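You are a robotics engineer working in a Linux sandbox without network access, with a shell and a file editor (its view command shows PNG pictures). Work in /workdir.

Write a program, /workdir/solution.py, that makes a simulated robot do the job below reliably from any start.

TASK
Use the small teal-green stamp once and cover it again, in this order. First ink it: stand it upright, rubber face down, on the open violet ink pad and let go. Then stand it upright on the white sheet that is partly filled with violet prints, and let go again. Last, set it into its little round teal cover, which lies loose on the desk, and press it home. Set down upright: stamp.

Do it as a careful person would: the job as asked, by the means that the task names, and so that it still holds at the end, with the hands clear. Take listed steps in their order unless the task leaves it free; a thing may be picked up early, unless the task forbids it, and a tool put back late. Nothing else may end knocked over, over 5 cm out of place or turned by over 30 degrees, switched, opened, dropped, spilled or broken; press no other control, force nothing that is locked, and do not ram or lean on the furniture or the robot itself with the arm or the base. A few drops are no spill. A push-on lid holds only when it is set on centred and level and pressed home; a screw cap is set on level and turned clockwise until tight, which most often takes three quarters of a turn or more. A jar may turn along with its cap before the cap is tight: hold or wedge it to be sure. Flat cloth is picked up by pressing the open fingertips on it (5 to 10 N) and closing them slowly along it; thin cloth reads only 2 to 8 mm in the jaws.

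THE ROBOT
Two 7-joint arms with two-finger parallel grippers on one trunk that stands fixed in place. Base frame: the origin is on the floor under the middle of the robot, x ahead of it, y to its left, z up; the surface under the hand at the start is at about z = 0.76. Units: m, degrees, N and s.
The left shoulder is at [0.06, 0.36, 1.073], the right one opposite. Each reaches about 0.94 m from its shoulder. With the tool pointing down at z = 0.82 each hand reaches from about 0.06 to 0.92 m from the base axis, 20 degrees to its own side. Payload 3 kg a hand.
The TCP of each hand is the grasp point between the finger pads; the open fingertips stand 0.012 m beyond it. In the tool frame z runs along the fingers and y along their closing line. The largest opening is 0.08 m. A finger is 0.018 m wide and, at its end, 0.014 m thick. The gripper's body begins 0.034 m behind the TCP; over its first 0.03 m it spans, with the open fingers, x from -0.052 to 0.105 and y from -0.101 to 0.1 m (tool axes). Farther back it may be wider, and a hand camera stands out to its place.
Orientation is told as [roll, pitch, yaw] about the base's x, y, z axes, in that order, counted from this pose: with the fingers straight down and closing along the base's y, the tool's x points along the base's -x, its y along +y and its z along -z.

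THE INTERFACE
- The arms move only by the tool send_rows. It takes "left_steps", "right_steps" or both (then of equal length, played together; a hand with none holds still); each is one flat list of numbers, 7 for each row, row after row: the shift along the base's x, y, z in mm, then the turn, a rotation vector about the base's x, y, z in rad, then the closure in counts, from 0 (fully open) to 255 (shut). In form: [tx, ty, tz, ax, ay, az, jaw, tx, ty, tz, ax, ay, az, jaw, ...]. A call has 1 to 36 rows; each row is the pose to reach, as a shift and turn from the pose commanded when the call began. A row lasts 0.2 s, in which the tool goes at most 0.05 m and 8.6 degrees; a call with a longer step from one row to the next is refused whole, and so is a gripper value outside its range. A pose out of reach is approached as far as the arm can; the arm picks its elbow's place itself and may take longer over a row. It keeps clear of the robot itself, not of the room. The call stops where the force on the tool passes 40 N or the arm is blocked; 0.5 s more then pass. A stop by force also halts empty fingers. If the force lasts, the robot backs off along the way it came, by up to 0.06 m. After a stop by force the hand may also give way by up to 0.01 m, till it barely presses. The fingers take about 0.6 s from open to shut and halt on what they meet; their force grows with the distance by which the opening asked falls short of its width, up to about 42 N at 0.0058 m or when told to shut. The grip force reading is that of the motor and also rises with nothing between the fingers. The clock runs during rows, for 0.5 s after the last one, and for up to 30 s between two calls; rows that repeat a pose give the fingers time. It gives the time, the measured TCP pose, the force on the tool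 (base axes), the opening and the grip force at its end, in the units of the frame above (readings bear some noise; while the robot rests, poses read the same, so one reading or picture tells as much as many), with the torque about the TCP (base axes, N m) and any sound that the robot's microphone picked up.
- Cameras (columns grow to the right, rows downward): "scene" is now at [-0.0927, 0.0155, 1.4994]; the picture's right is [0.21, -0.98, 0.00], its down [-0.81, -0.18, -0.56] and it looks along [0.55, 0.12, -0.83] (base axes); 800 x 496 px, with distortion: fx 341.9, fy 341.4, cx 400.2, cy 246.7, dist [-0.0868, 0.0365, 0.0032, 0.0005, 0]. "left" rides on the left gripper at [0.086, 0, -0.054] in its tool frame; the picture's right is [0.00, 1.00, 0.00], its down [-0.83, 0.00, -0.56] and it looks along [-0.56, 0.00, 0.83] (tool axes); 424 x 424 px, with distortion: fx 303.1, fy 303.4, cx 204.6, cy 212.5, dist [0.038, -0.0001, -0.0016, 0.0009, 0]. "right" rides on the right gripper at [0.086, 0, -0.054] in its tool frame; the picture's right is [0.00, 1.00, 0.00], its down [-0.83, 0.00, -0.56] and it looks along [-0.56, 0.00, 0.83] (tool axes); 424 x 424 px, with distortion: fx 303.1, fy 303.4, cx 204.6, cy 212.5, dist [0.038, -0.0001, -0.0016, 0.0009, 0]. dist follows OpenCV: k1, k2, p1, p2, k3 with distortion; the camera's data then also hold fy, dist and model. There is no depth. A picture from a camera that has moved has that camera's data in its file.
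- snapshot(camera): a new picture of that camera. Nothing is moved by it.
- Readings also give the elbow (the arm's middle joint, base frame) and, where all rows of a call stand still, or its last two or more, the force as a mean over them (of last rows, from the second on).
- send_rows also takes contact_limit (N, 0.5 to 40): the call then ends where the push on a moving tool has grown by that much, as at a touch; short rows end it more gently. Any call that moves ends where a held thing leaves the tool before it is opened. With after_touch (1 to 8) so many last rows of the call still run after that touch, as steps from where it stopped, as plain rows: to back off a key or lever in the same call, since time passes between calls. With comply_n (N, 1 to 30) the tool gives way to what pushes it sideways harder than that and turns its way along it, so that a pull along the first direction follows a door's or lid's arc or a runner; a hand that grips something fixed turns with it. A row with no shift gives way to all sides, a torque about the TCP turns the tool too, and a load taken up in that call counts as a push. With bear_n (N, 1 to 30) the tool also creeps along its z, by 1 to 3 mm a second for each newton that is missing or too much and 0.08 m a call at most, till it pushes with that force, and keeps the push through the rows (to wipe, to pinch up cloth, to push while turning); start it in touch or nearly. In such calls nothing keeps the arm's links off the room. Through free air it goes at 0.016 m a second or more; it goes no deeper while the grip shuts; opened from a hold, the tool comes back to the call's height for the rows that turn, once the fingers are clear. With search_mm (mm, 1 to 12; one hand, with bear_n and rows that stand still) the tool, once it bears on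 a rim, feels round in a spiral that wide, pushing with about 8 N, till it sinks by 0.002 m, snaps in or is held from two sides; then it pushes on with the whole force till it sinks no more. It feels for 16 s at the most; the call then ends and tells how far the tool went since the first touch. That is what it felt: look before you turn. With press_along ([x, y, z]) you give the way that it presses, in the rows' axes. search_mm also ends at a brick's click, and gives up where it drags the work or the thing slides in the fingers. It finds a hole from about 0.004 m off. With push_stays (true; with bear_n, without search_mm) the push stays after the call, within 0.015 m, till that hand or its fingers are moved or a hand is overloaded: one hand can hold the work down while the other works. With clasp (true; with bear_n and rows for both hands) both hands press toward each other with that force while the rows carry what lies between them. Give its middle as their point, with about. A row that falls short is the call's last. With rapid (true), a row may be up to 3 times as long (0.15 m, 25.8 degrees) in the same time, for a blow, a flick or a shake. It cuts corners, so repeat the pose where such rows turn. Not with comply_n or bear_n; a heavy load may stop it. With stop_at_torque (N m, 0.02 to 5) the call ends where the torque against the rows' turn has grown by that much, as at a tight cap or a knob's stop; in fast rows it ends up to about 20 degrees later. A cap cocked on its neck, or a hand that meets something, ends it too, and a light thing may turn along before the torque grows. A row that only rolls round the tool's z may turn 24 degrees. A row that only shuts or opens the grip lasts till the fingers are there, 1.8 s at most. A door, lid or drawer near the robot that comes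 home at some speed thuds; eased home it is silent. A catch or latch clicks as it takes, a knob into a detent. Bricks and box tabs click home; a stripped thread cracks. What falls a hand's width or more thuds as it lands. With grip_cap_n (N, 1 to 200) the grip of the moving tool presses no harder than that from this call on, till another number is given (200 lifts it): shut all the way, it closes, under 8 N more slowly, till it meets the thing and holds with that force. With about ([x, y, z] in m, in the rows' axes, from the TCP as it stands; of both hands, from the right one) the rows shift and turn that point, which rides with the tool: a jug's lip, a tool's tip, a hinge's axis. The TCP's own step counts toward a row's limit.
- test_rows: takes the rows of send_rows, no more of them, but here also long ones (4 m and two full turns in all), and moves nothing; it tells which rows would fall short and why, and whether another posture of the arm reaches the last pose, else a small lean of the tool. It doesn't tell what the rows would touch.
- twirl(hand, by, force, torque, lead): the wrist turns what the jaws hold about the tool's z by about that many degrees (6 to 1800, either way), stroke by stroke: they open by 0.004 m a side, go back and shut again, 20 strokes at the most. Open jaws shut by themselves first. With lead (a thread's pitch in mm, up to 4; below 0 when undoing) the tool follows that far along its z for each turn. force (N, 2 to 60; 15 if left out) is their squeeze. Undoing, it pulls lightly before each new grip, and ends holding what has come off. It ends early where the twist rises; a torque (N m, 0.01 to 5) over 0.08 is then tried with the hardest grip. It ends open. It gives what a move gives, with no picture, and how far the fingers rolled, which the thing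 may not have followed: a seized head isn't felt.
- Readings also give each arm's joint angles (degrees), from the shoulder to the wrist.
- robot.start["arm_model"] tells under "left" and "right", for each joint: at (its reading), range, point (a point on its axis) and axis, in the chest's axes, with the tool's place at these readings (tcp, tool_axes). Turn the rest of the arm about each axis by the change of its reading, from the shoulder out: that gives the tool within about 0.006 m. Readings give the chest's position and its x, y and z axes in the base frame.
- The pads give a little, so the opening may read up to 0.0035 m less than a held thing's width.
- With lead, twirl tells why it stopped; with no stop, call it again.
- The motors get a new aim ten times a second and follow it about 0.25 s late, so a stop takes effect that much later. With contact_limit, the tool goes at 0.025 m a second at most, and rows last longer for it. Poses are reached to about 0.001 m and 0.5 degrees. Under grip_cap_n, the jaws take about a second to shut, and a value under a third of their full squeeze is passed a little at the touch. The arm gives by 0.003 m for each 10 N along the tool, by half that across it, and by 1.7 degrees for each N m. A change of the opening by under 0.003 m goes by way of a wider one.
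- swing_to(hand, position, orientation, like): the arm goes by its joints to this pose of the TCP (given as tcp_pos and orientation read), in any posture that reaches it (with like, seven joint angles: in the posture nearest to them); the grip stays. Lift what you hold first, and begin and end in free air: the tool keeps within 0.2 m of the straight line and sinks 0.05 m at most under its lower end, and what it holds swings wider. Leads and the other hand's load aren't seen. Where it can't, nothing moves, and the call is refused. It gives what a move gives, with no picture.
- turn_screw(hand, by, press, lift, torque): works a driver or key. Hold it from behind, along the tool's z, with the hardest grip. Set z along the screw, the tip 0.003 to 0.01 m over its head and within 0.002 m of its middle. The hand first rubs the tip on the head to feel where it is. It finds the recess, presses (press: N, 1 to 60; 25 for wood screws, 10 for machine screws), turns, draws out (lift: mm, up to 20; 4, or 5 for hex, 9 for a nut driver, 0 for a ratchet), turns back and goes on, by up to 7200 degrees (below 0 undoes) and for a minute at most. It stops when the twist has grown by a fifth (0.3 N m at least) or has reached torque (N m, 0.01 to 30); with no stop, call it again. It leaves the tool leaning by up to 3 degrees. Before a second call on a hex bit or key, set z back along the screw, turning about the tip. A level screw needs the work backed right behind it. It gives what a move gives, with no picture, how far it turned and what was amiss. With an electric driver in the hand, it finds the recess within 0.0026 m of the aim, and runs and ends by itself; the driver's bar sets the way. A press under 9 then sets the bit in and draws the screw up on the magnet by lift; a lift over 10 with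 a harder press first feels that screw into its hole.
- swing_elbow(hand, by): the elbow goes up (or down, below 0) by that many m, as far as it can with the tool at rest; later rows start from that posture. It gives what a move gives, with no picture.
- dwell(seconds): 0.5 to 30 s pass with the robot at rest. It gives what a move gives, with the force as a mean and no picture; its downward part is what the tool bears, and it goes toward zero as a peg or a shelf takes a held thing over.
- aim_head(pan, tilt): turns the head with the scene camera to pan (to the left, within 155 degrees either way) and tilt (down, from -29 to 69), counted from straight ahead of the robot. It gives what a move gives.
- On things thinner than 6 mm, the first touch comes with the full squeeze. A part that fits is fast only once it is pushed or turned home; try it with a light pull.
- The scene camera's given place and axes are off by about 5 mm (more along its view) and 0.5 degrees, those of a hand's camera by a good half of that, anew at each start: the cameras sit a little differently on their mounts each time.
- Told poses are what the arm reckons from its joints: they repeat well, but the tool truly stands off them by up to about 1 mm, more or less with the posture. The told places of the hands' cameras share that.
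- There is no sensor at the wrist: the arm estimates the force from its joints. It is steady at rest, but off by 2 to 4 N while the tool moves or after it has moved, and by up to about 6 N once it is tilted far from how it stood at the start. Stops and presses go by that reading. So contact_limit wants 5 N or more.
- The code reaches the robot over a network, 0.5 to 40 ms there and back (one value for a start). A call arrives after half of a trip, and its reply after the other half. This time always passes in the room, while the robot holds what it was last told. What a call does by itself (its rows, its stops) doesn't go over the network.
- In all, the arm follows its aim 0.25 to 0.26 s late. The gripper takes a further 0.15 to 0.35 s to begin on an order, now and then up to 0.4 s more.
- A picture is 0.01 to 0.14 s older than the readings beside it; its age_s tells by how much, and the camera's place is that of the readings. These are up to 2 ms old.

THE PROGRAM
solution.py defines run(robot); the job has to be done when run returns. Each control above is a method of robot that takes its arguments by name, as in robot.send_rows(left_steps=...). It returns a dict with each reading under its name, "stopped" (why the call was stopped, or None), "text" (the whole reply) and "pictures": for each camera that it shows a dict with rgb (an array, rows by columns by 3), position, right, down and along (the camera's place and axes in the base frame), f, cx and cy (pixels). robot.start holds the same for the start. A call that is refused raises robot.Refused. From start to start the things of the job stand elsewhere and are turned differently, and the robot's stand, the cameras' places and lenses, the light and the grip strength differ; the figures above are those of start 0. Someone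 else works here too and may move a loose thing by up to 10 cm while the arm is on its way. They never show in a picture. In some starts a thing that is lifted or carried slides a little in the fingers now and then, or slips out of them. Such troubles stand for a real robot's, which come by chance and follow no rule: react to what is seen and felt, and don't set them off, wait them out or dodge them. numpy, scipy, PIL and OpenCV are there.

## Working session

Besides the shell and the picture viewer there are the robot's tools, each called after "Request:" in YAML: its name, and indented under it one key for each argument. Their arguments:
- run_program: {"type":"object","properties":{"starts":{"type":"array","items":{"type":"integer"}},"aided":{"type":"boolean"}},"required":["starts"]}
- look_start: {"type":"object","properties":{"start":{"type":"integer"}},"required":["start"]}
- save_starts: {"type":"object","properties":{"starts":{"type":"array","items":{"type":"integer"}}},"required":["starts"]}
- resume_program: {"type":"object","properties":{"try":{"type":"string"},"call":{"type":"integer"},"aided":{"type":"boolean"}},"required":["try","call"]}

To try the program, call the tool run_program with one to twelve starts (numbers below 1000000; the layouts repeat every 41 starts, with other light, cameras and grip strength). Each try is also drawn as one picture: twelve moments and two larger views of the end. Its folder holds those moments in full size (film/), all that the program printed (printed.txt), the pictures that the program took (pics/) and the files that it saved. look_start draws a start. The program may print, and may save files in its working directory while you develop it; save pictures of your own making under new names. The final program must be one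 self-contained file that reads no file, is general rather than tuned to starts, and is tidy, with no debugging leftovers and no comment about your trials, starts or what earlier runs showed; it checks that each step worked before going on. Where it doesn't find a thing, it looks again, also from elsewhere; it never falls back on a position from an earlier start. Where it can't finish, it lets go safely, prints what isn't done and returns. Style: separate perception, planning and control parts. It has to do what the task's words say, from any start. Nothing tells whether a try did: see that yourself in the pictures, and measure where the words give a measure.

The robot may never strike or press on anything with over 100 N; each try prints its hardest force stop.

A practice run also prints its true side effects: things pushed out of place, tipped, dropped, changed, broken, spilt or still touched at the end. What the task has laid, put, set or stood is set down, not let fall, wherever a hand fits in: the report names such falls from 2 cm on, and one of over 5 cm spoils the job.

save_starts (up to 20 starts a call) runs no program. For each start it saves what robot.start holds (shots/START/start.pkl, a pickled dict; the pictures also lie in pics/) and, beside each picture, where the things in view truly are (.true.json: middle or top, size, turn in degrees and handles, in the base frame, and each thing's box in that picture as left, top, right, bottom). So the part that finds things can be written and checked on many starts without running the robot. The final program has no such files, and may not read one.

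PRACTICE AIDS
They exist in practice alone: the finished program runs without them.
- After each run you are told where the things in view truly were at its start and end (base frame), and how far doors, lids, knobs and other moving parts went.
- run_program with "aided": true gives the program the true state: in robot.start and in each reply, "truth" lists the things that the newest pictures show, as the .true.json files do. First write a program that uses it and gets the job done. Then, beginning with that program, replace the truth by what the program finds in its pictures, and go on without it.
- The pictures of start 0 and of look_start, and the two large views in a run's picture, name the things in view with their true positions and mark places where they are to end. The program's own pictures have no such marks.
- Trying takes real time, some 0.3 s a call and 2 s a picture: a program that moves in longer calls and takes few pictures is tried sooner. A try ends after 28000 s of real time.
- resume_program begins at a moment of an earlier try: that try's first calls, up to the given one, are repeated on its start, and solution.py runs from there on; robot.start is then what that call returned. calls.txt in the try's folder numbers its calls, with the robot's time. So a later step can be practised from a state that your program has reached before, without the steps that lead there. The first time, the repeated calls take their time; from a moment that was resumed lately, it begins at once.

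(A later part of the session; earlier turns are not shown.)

```bash
cd /workdir && ls && cat build.sh && wc -l src/*.py && cat src/00_head.py src/10_view.py src/20_desk.py src/25_calib.py
```

```text
__pycache__
base.py
build.sh
crop.py
dev.py
e1.py
e2.py
e3.py
geo.py
harness.py
kin.py
mont.py
moves.py
pics
runs
sheet.py
shots
solution.py
src
start0
t1.py
t10.py
t11.py
t12.py
t13.py
t2.py
t3.py
t4.py
t5.py
t6.py
t7.py
t8.py
t9.py
tab.py
v
#!/bin/bash
cd /workdir
if [ "$1" = final ]; then cat src/*.py > solution.py
elif [ -n "$1" ]; then cat src/*.py $1 harness.py > solution.py
else cat src/*.py harness.py > solution.py; fi
python3 -m py_compile solution.py && wc -l solution.py
   59 src/00_head.py
  144 src/10_view.py
  107 src/20_desk.py
   43 src/25_calib.py
  222 src/30_teal.py
   81 src/40_flat.py
   68 src/45_things.py
  137 src/50_arm.py
  259 src/60_plan.py
  135 src/70_hand.py
  280 src/80_job.py
 1535 total
"""Ink the teal stamp, print it on the sheet and press it into its cover.

The file has four parts: perception (pictures to places), planning (places to
arm paths), control (paths to robot calls) and the job that strings them together.
Lengths are in metres and angles in degrees, in the robot's base frame.
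"""
from dataclasses import dataclass, replace

import cv2
import numpy as np
from scipy import ndimage
from scipy.optimize import least_squares
from scipy.spatial.transform import Rotation

# ----------------------------------------------------------------------------
# What is known beforehand: the desk's height and the shapes of the things
# ----------------------------------------------------------------------------
DESK_Z = 0.76
UP = np.array([0.0, 0.0, 1.0])

# Bodies of revolution, as (height over the foot, radius).
STAMP_PROFILE = np.array([
    (0.0, 8.6), (2.0, 9.9), (4.0, 12.1), (6.0, 12.7), (8.0, 12.75), (10.0, 12.1), (13.0, 11.0),
    (16.0, 10.2), (20.0, 9.3), (26.0, 8.4), (33.0, 7.5), (38.6, 7.0), (39.3, 6.6)]) / 1000
COVER_PROFILE = np.array([(0.0, 12.5), (2.9, 12.8), (5.7, 12.85)]) / 1000
LYING_HEIGHT = 0.011       # of the axis at the stamp's middle, when it lies on its side
LYING_SLOPE = 10.0
COVER_FLOOR = 0.002
COVER_RIM = 0.006
COVERED_PROFILE = np.vstack([COVER_PROFILE, STAMP_PROFILE[STAMP_PROFILE[:, 0] > 0.003] + (COVER_FLOOR, 0)])
PAD_SIZE = (0.095, 0.064)
PAD_HEIGHT = 0.012
SHEET_SIZE = (0.297, 0.210)
SURVEY_WIDTH = 1.0


class Trouble(Exception):
    """A step cannot go on in the way that it was begun."""


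def unit(v):
    return v / np.linalg.norm(v, axis=-1, keepdims=True)


def heading(degrees):
    """Level unit vectors that point the given way."""
    a = np.radians(degrees)
    return np.stack([np.cos(a), np.sin(a), np.zeros_like(a)], -1)


def bearing(v):
    return np.degrees(np.arctan2(v[..., 1], v[..., 0]))


def apart(a, b):
    """The distance between points as seen from above."""
    return np.linalg.norm(a[..., :2] - b[..., :2], axis=-1)


# ----------------------------------------------------------------------------
# Perception: cameras
# ----------------------------------------------------------------------------
@dataclass(frozen=True)
class Patch:
    """A level grid of cells; rows run along x and columns along y."""
    x0: float
    y0: float
    rows: int
    cols: int
    cell: float

    @classmethod
    def around(cls, centre, half, cell):
        n = int(round(half / cell))
        return cls(centre[0] - n * cell, centre[1] - n * cell, 2 * n + 1, 2 * n + 1, cell)

    @classmethod
    def covering(cls, points, cell):
        low, high = points[:, :2].min(0), points[:, :2].max(0)
        return cls(*low, *(np.ceil((high - low) / cell).astype(int) + 1), cell)

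    def place(self, row, col, z=DESK_Z):
        row, col = np.asarray(row, float), np.asarray(col, float)
        return np.stack([self.x0 + row * self.cell, self.y0 + col * self.cell, np.full(row.shape, z)], -1)

    def places(self, z=DESK_Z):
        return self.place(*np.indices((self.rows, self.cols)), z)

    def index(self, points):
        return (points[..., 0] - self.x0) / self.cell, (points[..., 1] - self.y0) / self.cell


@dataclass(frozen=True)
class View:
    """A picture with its camera. The columns of axes are right, down and along."""
    rgb: np.ndarray
    position: np.ndarray
    axes: np.ndarray
    lens: np.ndarray
    dist: np.ndarray
    clear: np.ndarray           # False where the robot's own fingers are in the way

    @classmethod
    def of(cls, picture):
        rgb = np.asarray(picture["rgb"], np.float32)
        axes = np.column_stack([picture[k] for k in ("right", "down", "along")])
        lens = np.array([[picture["f"], 0, picture["cx"]],
                         [0, picture.get("fy", picture["f"]), picture["cy"]], [0, 0, 1]])
        return cls(rgb, np.array(picture["position"], float), Rotation.from_matrix(axes).as_matrix(), lens,
                   np.array(picture.get("dist", np.zeros(5)), float), np.ones(rgb.shape[:2], bool))

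    def project(self, points):
        """Pixels (column, row) of points; far outside the picture for those out of sight."""
        local = (np.asarray(points) - self.position) @ self.axes
        depth = np.maximum(local[..., 2], 1e-6)
        x, y = local[..., 0] / depth, local[..., 1] / depth
        r2 = x * x + y * y
        lost = r2 > 2.5
        x, y, r2 = (np.where(lost, 0.0, a) for a in (x, y, r2))
        k1, k2, p1, p2, k3 = self.dist
        radial = 1 + r2 * (k1 + r2 * (k2 + r2 * k3))
        u = self.lens[0, 0] * (x * radial + 2 * p1 * x * y + p2 * (r2 + 2 * x * x)) + self.lens[0, 2]
        v = self.lens[1, 1] * (y * radial + p1 * (r2 + 2 * y * y) + 2 * p2 * x * y) + self.lens[1, 2]
        return np.where(lost[..., None], -1e3, np.stack([u, v], -1))

    def rays(self, pixels):
        """The rays through the pixels, each as long as takes it one metre down."""
        pixels = np.asarray(pixels, float)
        flat = cv2.undistortPoints(pixels.reshape(-1, 1, 2), self.lens, self.dist).reshape(-1, 2)
        rays = np.column_stack([flat, np.ones(len(flat))]) @ self.axes.T
        return (rays / np.maximum(-rays[:, 2:], 1e-3)).reshape(pixels.shape[:-1] + (3,))

    def cast(self, pixels, z):
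        """Where the rays through the pixels meet the level plane at height z."""
        return self.position + self.rays(pixels) * (self.position[2] - z)

    def sample(self, image, pixels):
        """Values of an image at an array of pixels, and whether each pixel shows the room."""
        u, v = (np.ascontiguousarray(pixels[..., k], np.float32) for k in (0, 1))
        values = cv2.remap(image, u, v, cv2.INTER_LINEAR, borderMode=cv2.BORDER_REPLICATE)
        return values, cv2.remap(self.clear.astype(np.float32), u, v, cv2.INTER_LINEAR) > 0.99

    def from_above(self, patch, z=DESK_Z):
        """The picture as a map of the level plane at height z, and which cells were seen."""
        return self.sample(self.rgb, self.project(patch.places(z)))

    def corrected(self, correction):
        """This view with its camera shifted and turned (a rotation vector) in the camera's own axes."""
        return replace(self, position=self.position + self.axes @ correction[:3],
                       axes=self.axes @ Rotation.from_rotvec(correction[3:]).as_matrix())

    def without(self, solids):
        """This view with the outlines of some convex solids (arrays of corners) blanked."""
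        clear = self.clear.astype(np.uint8)
        for corners in solids:
            pixels = self.project(corners).reshape(-1, 2)
            pixels = pixels[pixels[:, 0] > -999]
            if len(pixels) > 2:
                cv2.fillConvexPoly(clear, cv2.convexHull(np.round(pixels).astype(np.int32)), 0)
        return replace(self, clear=clear.astype(bool))


def smooth(image, sigma):
    return cv2.GaussianBlur(image, (0, 0), sigma)


def disc(radius):
    r = max(1, int(round(radius)))
    return cv2.getStructuringElement(cv2.MORPH_ELLIPSE, (2 * r + 1, 2 * r + 1))


def opened(mask, radius):
    return cv2.morphologyEx(mask.astype(np.uint8), cv2.MORPH_OPEN, disc(radius)).astype(bool)


def closed(mask, radius):
    return cv2.morphologyEx(mask.astype(np.uint8), cv2.MORPH_CLOSE, disc(radius)).astype(bool)


def grown(mask, radius):
    return cv2.dilate(mask.astype(np.uint8), disc(radius)).astype(bool)


def shares(rgb):
    """Red, green and blue as shares of their sum; very dark pixels come out grey."""
    total = rgb.sum(-1, keepdims=True)
    return np.moveaxis((rgb + 3) / (total + 9), -1, 0)


def tints(rgb):
    """Log ratios of green to red and of blue to green; very dark pixels come out grey."""
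    red, green, blue = np.moveaxis(np.log(rgb + 5), -1, 0)
    return green - red, blue - green


def detail(rgb, seen, fine, coarse):
    """Band-passed log brightness per colour, which changes little with exposure and glare."""
    log = np.log(rgb + 12) * seen[..., None]
    weight = seen.astype(np.float32)
    near, far = (smooth(log, s) / np.maximum(smooth(weight, s), 1e-3)[..., None] for s in (fine, coarse))
    return ((near - far) * seen[..., None]).astype(np.float32)


# ----------------------------------------------------------------------------
# Perception: the desk, its walls and what stands tall on it
# ----------------------------------------------------------------------------
@dataclass(frozen=True)
class Desk:
    """The desk top in its own axes: ahead, toward the window, and left, toward the side wall."""
    turn: float
    near: float
    far: float
    wall: float

    def local(self, points):
        return points @ heading(self.turn), points @ heading(self.turn + 90.0)

    def place(self, ahead, left, z=DESK_Z):
        return ahead * heading(self.turn) + left * heading(self.turn + 90.0) + z * UP

    def room(self, points):
        """Distance from the side wall, which begins at the near edge, and from the window."""
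        ahead, left = self.local(points)
        before, beside = self.near - ahead, self.wall - left
        corner = np.hypot(np.maximum(before, 0), np.maximum(beside, 0)) + np.minimum(np.maximum(before, beside), 0)
        return np.minimum(corner, self.far - ahead)

    def holds(self, points, margin=0.0):
        ahead, left = self.local(points)
        return (ahead > self.near + margin) & (ahead < self.far - margin) & (left < self.wall - margin)

    def corners(self, width):
        return np.array([self.place(a, b) for a in (self.near, self.far) for b in (self.wall, self.wall - width)])


def wood_mask(rgb, seen):
    rgb = smooth(rgb, 0.8)
    red, green, blue = shares(rgb)
    brown = seen & (red - blue > 0.09) & (red - green > 0.015) & (green - blue > 0.03) & (rgb[..., 0] > 55)
    if brown.sum() < 200:
        return np.zeros_like(brown)
    return opened(brown & (rgb[..., 0] > 0.55 * np.median(rgb[..., 0][brown])), 1)


def find_desk(views, cell=0.004):
    """Fits the desk's three edges to the wood that the views show. Unseen wood only makes it smaller."""
    patch = Patch(-0.1, -0.8, int(1.4 / cell), int(2.0 / cell), cell)
    places = patch.places()
    wood, rim = np.zeros((2, patch.rows, patch.cols), bool)
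    for view in views:
        rgb, seen = view.from_above(patch)
        mask = wood_mask(rgb, seen)
        wood |= mask
        rim |= mask & grown(~mask, 1) & ~grown(~seen, 2)
    labels, _ = ndimage.label(opened(wood, 2))
    wood = (labels > 0) & (np.bincount(labels.ravel())[labels] * cell ** 2 > 0.003)
    if wood.sum() * cell ** 2 < 0.03 or not (rim & wood).any():
        return None

    def straightness(turn):
        bins = np.arange(-2, 2, cell)
        counts = [ndimage.gaussian_filter1d(np.histogram(edge @ heading(turn + a), bins)[0].astype(float), 1.0)
                  for a in (0.0, 90.0)]
        return sum((c ** 2).sum() for c in counts)

    edge, top = places[rim & wood], places[wood]
    turn = max(np.arange(0, 90, 0.25), key=straightness)
    turn = max(turn + np.array([-180.0, -90.0, 0.0, 90.0]), key=lambda t: np.percentile(top @ heading(t), 2))
    ahead, left = top @ heading(turn), top @ heading(turn + 90.0)

    def bound(values):
        """The highest value that a strip a few centimetres long still reaches."""
        return np.sort(values)[-min(len(values), int(0.06 / cell))]

    wall = bound(left)
    return Desk(float(turn), -bound(-ahead[left > wall - 0.25]), bound(ahead[left > wall - 0.8]), wall)


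def raised_points(view, other):
    """Points of a view that match the other view far better well above the desk than on it."""
    levels = np.arange(-0.02, 0.076, 0.005)
    rays = view.rays(np.stack(np.indices(view.clear.shape)[::-1], -1))
    own, their = (detail(v.rgb, v.clear, 0.9, 6.0) for v in (view, other))
    costs, seen = [], ~grown(~view.clear, 4)
    for level in levels:
        marks, shown = other.sample(their, other.project(view.position + rays * (view.position[2] - DESK_Z - level)))
        costs.append(smooth(((marks - own) ** 2).mean(-1), 2.0))
        seen &= ~grown(~shown, 4)
    costs = np.array(costs)
    flat, best = costs[levels < 0.016].min(0), costs.min(0)
    texture = smooth((own ** 2).mean(-1), 2.0)
    sure = opened(seen & (best < 0.4 * flat) & (best < 0.3 * texture) & (flat - best > 0.002) & (best < costs[-1]), 1)
    return view.position + rays[sure] * (view.position[2] - DESK_Z - levels[costs.argmin(0)[sure]])[:, None]


def tall_things(views, desk, patch):
    """A map of the heights of what stands tall on the desk, from a row of overlapping views."""
    heights, votes = np.zeros((2, patch.rows, patch.cols))
    for view, other in [*zip(views, views[1:]), *zip(views[1:], views)]:
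        points = raised_points(view, other)
        points = points[desk.holds(points, 0.02)]
        row, col = np.round(patch.index(points)).astype(int)
        inside = (row >= 0) & (row < patch.rows) & (col >= 0) & (col < patch.cols)
        found = np.zeros_like(heights)
        np.maximum.at(found, (row[inside], col[inside]), points[inside, 2] - DESK_Z)
        heights = np.maximum(heights, found)
        votes += grown(found > 0, 1)
    return np.where(votes >= 3, heights, 0.0)


# ----------------------------------------------------------------------------
# Perception: how a hand's camera really sits on its mount
# ----------------------------------------------------------------------------
def matching_pixels(first, second, patch):
    """Pairs of pixels at which two views show the same spots of the desk's plane."""
    maps, seen = zip(*(view.from_above(patch) for view in (first, second)))
    both = ~grown(~(seen[0] & seen[1]), 6)
    marks = [detail(m, s, 1.6, 8.0)[..., :2].mean(-1) for m, s in zip(maps, seen)]
    if both.mean() < 0.1:
        return np.zeros((2, 0, 2))
    one, two = (np.clip(128 + 40 * m / m[both].std(), 0, 255).astype(np.uint8) for m in marks)
    spots = cv2.goodFeaturesToTrack(one, 150, 0.08, 10, mask=(~grown(~both, 14)).astype(np.uint8), blockSize=9)
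    if spots is None:
        return np.zeros((2, 0, 2))
    there, found, _ = cv2.calcOpticalFlowPyrLK(one, two, spots, None, winSize=(31, 31), maxLevel=2)
    back, _, _ = cv2.calcOpticalFlowPyrLK(two, one, there, None, winSize=(31, 31), maxLevel=2)
    good = (found[:, 0] > 0) & (np.linalg.norm(back - spots, axis=-1)[:, 0] < 0.5)
    return np.array([view.project(patch.place(cells[good, 0, 1], cells[good, 0, 0]))
                     for view, cells in ((first, spots), (second, there))])


def calibrate(views, centre):
    """The camera's correction that makes views of the desk around centre agree, or None."""
    patch = Patch.around(centre, 0.11, 0.0007)
    pairs = [(a, b) for a in range(len(views)) for b in range(a)]
    doubt = np.repeat([0.004, 0.006], 3)
    correction = np.zeros(6)
    for tolerance in (0.001, 0.0003, 0.0002):
        fixed = [view.corrected(correction) for view in views]
        matches = [(a, b, matching_pixels(fixed[a], fixed[b], patch)) for a, b in pairs]
        matches = [match for match in matches if match[2].shape[1] >= 10]
        if len(matches) < len(views):
            return None

        def gaps(x):
            return np.vstack([views[a].corrected(x).cast(pixels[0], DESK_Z) - views[b].corrected(x).cast(pixels[1], DESK_Z)
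                              for a, b, pixels in matches])[:, :2]

        correction = least_squares(lambda x: np.append(gaps(x) / tolerance, x / doubt), correction,
                                   loss="soft_l1", x_scale=doubt).x
    return correction if np.median(np.linalg.norm(gaps(correction), axis=1)) < 0.0008 else None
```

```bash
cd /workdir && cat src/30_teal.py src/40_flat.py
```

```text
# ----------------------------------------------------------------------------
# Perception: the stamp and its cover, by their outlines
# ----------------------------------------------------------------------------
def frame_about(axis, other):
    """Three axes as rows: the first at right angles to both vectors, the last along axis."""
    first = unit(np.cross(axis, other))
    return np.array([first, np.cross(axis, first), axis])


def surface_of(profile):
    """Rings of points on a body of revolution about z."""
    heights = np.union1d(profile[:, 0], np.arange(0, profile[-1, 0], 0.0015))
    radii = np.interp(heights, *profile.T)
    return radii[:, None, None] * heading(np.arange(0.0, 360.0, 4.0)) + heights[:, None, None] * UP


STAMP, COVER, COVERED_STAMP = (surface_of(p) for p in (STAMP_PROFILE, COVER_PROFILE, COVERED_PROFILE))


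@dataclass(frozen=True)
class Piece:
    """A round teal thing: its shape, the middle of its foot, its axis, and how well a picture bore it out."""
    shape: np.ndarray
    foot: np.ndarray
    axis: np.ndarray
    support: float = 0.0

    @property
    def middle(self):
        return self.foot + self.axis * self.shape[-1, 0, 2] / 2

    @property
    def tilt(self):
        return np.degrees(np.arccos(np.clip(self.axis[2], -1, 1)))

    @property
    def lying(self):
        return self.tilt > 45

    @property
    def frame(self):
        return frame_about(self.axis, np.eye(3)[np.argmin(np.abs(self.axis))])

    @property
    def surface(self):
        return self.foot + self.shape @ self.frame

    def moved(self, turn, shift):
        return replace(self, foot=turn @ self.foot + shift, axis=turn @ self.axis)

    def silhouette(self, view):
        mask = np.zeros(view.clear.shape, np.uint8)
        rings = np.round(16 * view.project(self.surface[:, ::2])).astype(np.int32)
        if rings.min() > -15000:
            for lower, upper in zip(rings, rings[1:]):
                cv2.fillConvexPoly(mask, cv2.convexHull(np.vstack([lower, upper])), 1, shift=4)
        return mask.astype(bool)


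def outline(view, piece):
    """Points of the piece's shape that lie on its outline in a view, with the outward directions there."""
    mask = piece.silhouette(view).astype(np.uint8)
    borders, _ = cv2.findContours(mask, cv2.RETR_EXTERNAL, cv2.CHAIN_APPROX_NONE)
    if not borders or len(borders[0]) < 12:
        return np.zeros((0, 3)), np.zeros((0, 2))
    border = borders[0][::1 + len(borders[0]) // 130, 0]
    down, right = np.gradient(smooth(mask.astype(np.float32), 2.0))
    normals = -unit(np.column_stack([g[border[:, 1], border[:, 0]] for g in (right, down)]) + 1e-9)
    pixels = view.project(piece.surface).reshape(-1, 2)
    out, along = (n @ pixels.T - (n * border).sum(1, keepdims=True) for n in (normals, normals[:, ::-1] * [-1, 1]))
    chosen = np.argmax(np.where((np.abs(along) < 2) & (out < 3), out, -np.inf), 1)
    return piece.shape.reshape(-1, 3)[chosen], normals


def teal_edges(view, signal, pixels, normals, reach):
    """Where teal ends along lines through the pixels, how sharply, and whether each line was in sight."""
    steps = np.arange(-reach - 1, reach + 1.01, 0.25)
    values, seen = view.sample(signal, pixels[:, None] + steps[:, None] * normals[:, None])
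    falls = np.where(seen[:, :-4] & seen[:, 4:], values[:, :-4] - values[:, 4:], 0)
    steps = steps[2:-2]
    best = np.argmax(falls * (1 - 0.3 * (steps / reach) ** 2), 1)
    strength = falls[np.arange(len(best)), best]
    peak = np.maximum(falls - 0.6 * strength[:, None], 0) * (np.abs(steps - steps[best, None]) < 2.1)
    found = (peak * steps).sum(1) / np.maximum(peak.sum(1), 1e-6)
    return pixels + found[:, None] * normals, strength, seen[:, np.abs(np.arange(seen.shape[1]) - 4 * reach - 4) < 9].all(1)


def tamed(misses):
    """Misses whose squares grow only slowly once they are large."""
    return np.sign(misses) * np.sqrt(np.log1p(misses ** 2))


def fit_outline(view, guess, doubt, reach):
    """Moves a piece till its outline lies on the picture's edges.

    Doubt tells how far it may shift sideways, in depth (a lying piece: in height) and along its
    axis, and how far it may lean (rad) in the first two of these directions.
    """
    red_weight = 1.15 if guess.shape is COVER else 1.6      # ink stains make the stamp dark rather than green
    signal = smooth(view.rgb[..., 1] - red_weight * view.rgb[..., 0], 0.8)
    sight = guess.middle - view.position
    scale = view.lens[0, 0] / np.linalg.norm(sight)
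    frame = frame_about(guess.axis, UP if guess.lying else sight)
    half, doubt = guess.shape[-1, 0, 2] / 2, np.array(doubt)

    def posed(x):
        shift, lean = np.split(x * doubt, [3])
        axis = unit(np.append(lean, 1.0) @ frame)
        return replace(guess, foot=guess.middle + shift @ frame - half * axis, axis=axis)

    def misses(x):
        piece = posed(x)
        return ((view.project(piece.foot + points @ piece.frame) - edges) * normals).sum(1)

    x = np.zeros(5)
    for width in np.maximum(np.round(scale * reach * np.array([1.0, 0.6, 0.3, 0.0])), 2):
        piece = posed(x)
        points, normals = outline(view, piece)
        if not len(points):
            return replace(guess, support=0.0)
        edges, strength, seen = teal_edges(view, signal, view.project(piece.foot + points @ piece.frame), normals, width)
        good = seen & (strength > max(2.0, 0.2 * np.percentile(strength, 75)))
        if good.sum() < 10 or seen.mean() < 0.3:
            return replace(guess, support=0.0)
        points, normals, edges = points[good], normals[good], edges[good]
        weight = np.sqrt(40 / len(points))
        x = least_squares(lambda x: np.append(weight * tamed(misses(x) / (0.25 * width)), x), x, xtol=1e-4).x
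    return replace(posed(x), support=(np.abs(misses(x)) < max(0.6, 0.0004 * scale)).sum() / seen.sum())


def teal_mask(view):
    greener, bluer = tints(smooth(view.rgb, 0.8))
    return view.clear & (greener > 0.22) & (greener - bluer > 0.17) & (bluer > -0.4)


def teal_blobs(view, desk):
    """Masks of the teal patches on the desk that have about the size of the stamp or its cover."""
    labels, count = ndimage.label(closed(teal_mask(view), 2))
    for label in 1 + np.flatnonzero(np.bincount(labels.ravel())[1:] >= 12):
        blob = labels == label
        place = view.cast(ndimage.center_of_mass(blob)[::-1], DESK_Z + 0.01)
        area = blob.sum() * (np.linalg.norm(place - view.position) / view.lens[0, 0]) ** 2
        if 0.00004 < area < 0.0022 and desk.holds(place, -0.02):
            yield blob


def violet(rgb):
    return tints(smooth(rgb, 0.7))[1] > 0.42


def guesses(view, blob):
    """What a teal patch may be: the cover, the stamp standing on the desk or the pad, or the stamp lying."""
    pixels = np.argwhere(blob)[:, ::-1]
    low = view.cast(pixels.mean(0), DESK_Z + 0.003)
    away = unit((low - view.position) * [1, 1, 0])
    for shift in (0.0, 0.007):
        yield Piece(COVER, low + shift * away - 0.003 * UP, UP)
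    for level in (DESK_Z, DESK_Z + PAD_HEIGHT):
        yield Piece(STAMP, view.cast(pixels.mean(0), level + 0.018) - 0.018 * UP, UP)
    spread = view.cast(pixels, DESK_Z + LYING_HEIGHT)
    lengthwise = np.linalg.eigh(np.cov(spread.T))[1][:, -1]
    for way in (lengthwise, -lengthwise):
        axis = unit(way - np.tan(np.radians(LYING_SLOPE)) * UP)
        yield Piece(STAMP, spread.mean(0) - 0.017 * axis, axis)


def fit_resting(view, guess):
    """Fits a piece that stands or lies on a level surface."""
    return fit_outline(view, guess, (0.01, 0.003, 0.01, 0.4, 0.02) if guess.lying else (0.01, 0.01, 0, 0, 0), 0.007)


def merit(view, piece, blob):
    """How well a piece explains a teal patch: edges met, no teal left over, and a stamp teal all over."""
    inside = piece.silhouette(view) & view.clear
    spill = (blob & ~grown(inside, 1)).sum() / blob.sum()
    if piece.shape is COVER or not inside.any():
        return piece.support - 1.5 * spill
    bare = max(0.7 - blob[inside].mean(), 0)
    on_pad = violet(view.rgb)[grown(inside, 4) & ~grown(inside, 2)].mean() > 0.4
    wrong_level = not piece.lying and on_pad != (piece.foot[2] > DESK_Z + PAD_HEIGHT / 2)
    return piece.support - 1.5 * spill - bare - 0.15 * wrong_level


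def find_pieces(view, desk):
    """Each stamp or cover that a view may show, with its lead over the other reading of that patch.

    A patch that is partly out of sight has no lead.
    """
    fringe = grown(np.pad(~view.clear, 1, constant_values=True), 3)[1:-1, 1:-1]
    for blob in teal_blobs(view, desk):
        fits = [fit_resting(view, guess) for guess in guesses(view, blob)]
        merits = np.array([merit(view, fit, blob) for fit in fits])
        is_cover = np.array([fit.shape is COVER for fit in fits])
        for own in (is_cover, ~is_cover):
            best = np.argmax(np.where(own, merits, -np.inf))
            if merits[best] > 0.5:
                lead = merits[best] - max(merits[~own].max(), 0.3)
                yield fits[best], min(lead, 0.0) if (blob & fringe).any() else lead


def find_piece(views, desk, shape):
    """The clearest sighting of the stamp or the cover, or None."""
    sightings = [(piece, lead) for view in views for piece, lead in find_pieces(view, desk)
                 if piece.shape is shape and lead > 0.12]
    return max(sightings, key=lambda sighting: sighting[1])[0] if sightings else None


def follow_piece(view, piece):
    """A resting piece's exact place, if the view shows it about where it was; else None."""
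    fit = fit_resting(view, piece)
    inside = fit.silhouette(view) & view.clear
    return fit if fit.support > 0.62 and teal_mask(view)[inside].mean() > 0.1 else None


def find_held_stamp(view, grasped):
    """The stamp between the fingers, or None. Since the grasp it may have slid along its axis and leant sideways."""
    fits = [fit_outline(view, replace(grasped, foot=grasped.foot - slide * grasped.axis),
                        (0.002, 0.0002, 0.005, 0.08, 0.007), 0.004) for slide in (0.0, 0.005, 0.010)]
    best = max(fits, key=lambda fit: fit.support)
    return best if best.support > 0.35 else None


# ----------------------------------------------------------------------------
# Perception: the ink pad and the sheet, by their colours and sizes
# ----------------------------------------------------------------------------
@dataclass(frozen=True)
class Rectangle:
    centre: np.ndarray
    turn: float
    size: tuple

    def depth(self, points):
        """How far inside the nearest edge the points lie."""
        offsets = points - self.centre
        return np.minimum(*(side / 2 - np.abs(offsets @ heading(self.turn + a)) for side, a in zip(self.size, (0, 90))))


def fit_rectangle(evidence, patch, size):
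    """The rectangle of a given size with the highest mean evidence, and that mean."""
    cells = Patch.around((0, 0), np.hypot(*size) / 2, patch.cell).places(0.0)
    best, best_mean = None, -np.inf
    for turn in np.arange(0.0, 180.0, 3.0):
        kernel = np.clip(0.5 + Rectangle(np.zeros(3), turn, size).depth(cells) / patch.cell, 0, 1).astype(np.float32)
        means = cv2.filter2D(evidence.astype(np.float32), -1, kernel / kernel.sum(), borderType=cv2.BORDER_CONSTANT)
        if means.max() > best_mean:
            best = Rectangle(patch.place(*np.unravel_index(means.argmax(), means.shape)), turn, size)
            best_mean = means.max()
    return best, best_mean


def vote(masks, seen):
    """1 where most of the views that see a cell say yes, -1 where they don't, 0 where none sees it."""
    yes, count = np.sum(np.logical_and(masks, seen), 0), np.sum(seen, 0)
    return np.where(count == 0, 0, np.where(2 * yes > count, 1, -1))


def find_pad(views, patch):
    maps, seen = zip(*(view.from_above(patch, DESK_Z + PAD_HEIGHT / 2) for view in views))
    evidence = vote([violet(rgb) for rgb in maps], seen)
    pad, mean = fit_rectangle(evidence, patch, PAD_SIZE)
    inside = evidence[pad.depth(patch.places()) > 0.004]
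    return pad if mean > 0.4 and (inside < 0).mean() < 0.1 else None


def paper_and_ink(view, patch):
    """Maps of printed-on paper, of the violet ink on it, and of what the view sees."""
    rgb, seen = view.from_above(patch)
    bluer = tints(smooth(rgb, 0.7))[1]
    wider_than_a_print = disc(0.014 / patch.cell)
    ground = cv2.morphologyEx(np.where(seen, bluer, 1).astype(np.float32), cv2.MORPH_OPEN, wider_than_a_print)
    bright = cv2.morphologyEx(rgb[..., 1] * seen, cv2.MORPH_CLOSE, wider_than_a_print)
    ink = seen & (bluer - ground > 0.1) & (ground > 0.0) & (ground < 0.38) & (bright > 70) & (rgb[..., 1] < 0.9 * bright)
    printed = opened(closed(ink, 0.015 / patch.cell), 0.012 / patch.cell)
    ink &= grown(printed, 0.025 / patch.cell)
    if ink.sum() * patch.cell ** 2 < 0.0003:
        return np.zeros_like(seen), np.zeros_like(seen), seen
    tint, level = np.median(ground[ink]), np.median(bright[ink])
    return seen & (bluer > tint - 0.09) & (ground < 0.42) & (bright > 0.5 * level), ink, seen


def find_sheet(views, patch):
    """The middle of the prints on the sheet, and the blank spot nearest to the sheet's centre; or None."""
    papers, inks, seen = zip(*(paper_and_ink(view, patch) for view in views))
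    seen = [shown & ink.any() for shown, ink in zip(seen, inks)]
    ink = np.any(inks, 0)
    sheet, mean = fit_rectangle(vote(papers, seen) + 0.5 * ink, patch, SHEET_SIZE)
    places = patch.places()
    ink &= sheet.depth(places) > 0
    if mean < 0.7 or ink.sum() * patch.cell ** 2 < 0.002:
        return None
    blank = np.minimum(ndimage.distance_transform_edt(~closed(ink, 0.035 / patch.cell)) * patch.cell, 0.018)
    worth = 10 * blank - np.linalg.norm(places - sheet.centre, axis=-1) - (sheet.depth(places) < 0.04)
    return places[ink].mean(0), places[np.unravel_index(worth.argmax(), worth.shape)]


def on_sheet(view, point):
    """Whether a view shows the printed sheet all round a point."""
    patch = Patch.around(point, 0.12, 0.002)
    paper, _, seen = paper_and_ink(view, patch)
    around = seen & (apart(patch.places(), point) < 0.03)
    return around.sum() * patch.cell ** 2 > 0.0005 and paper[around].mean() > 0.9
```

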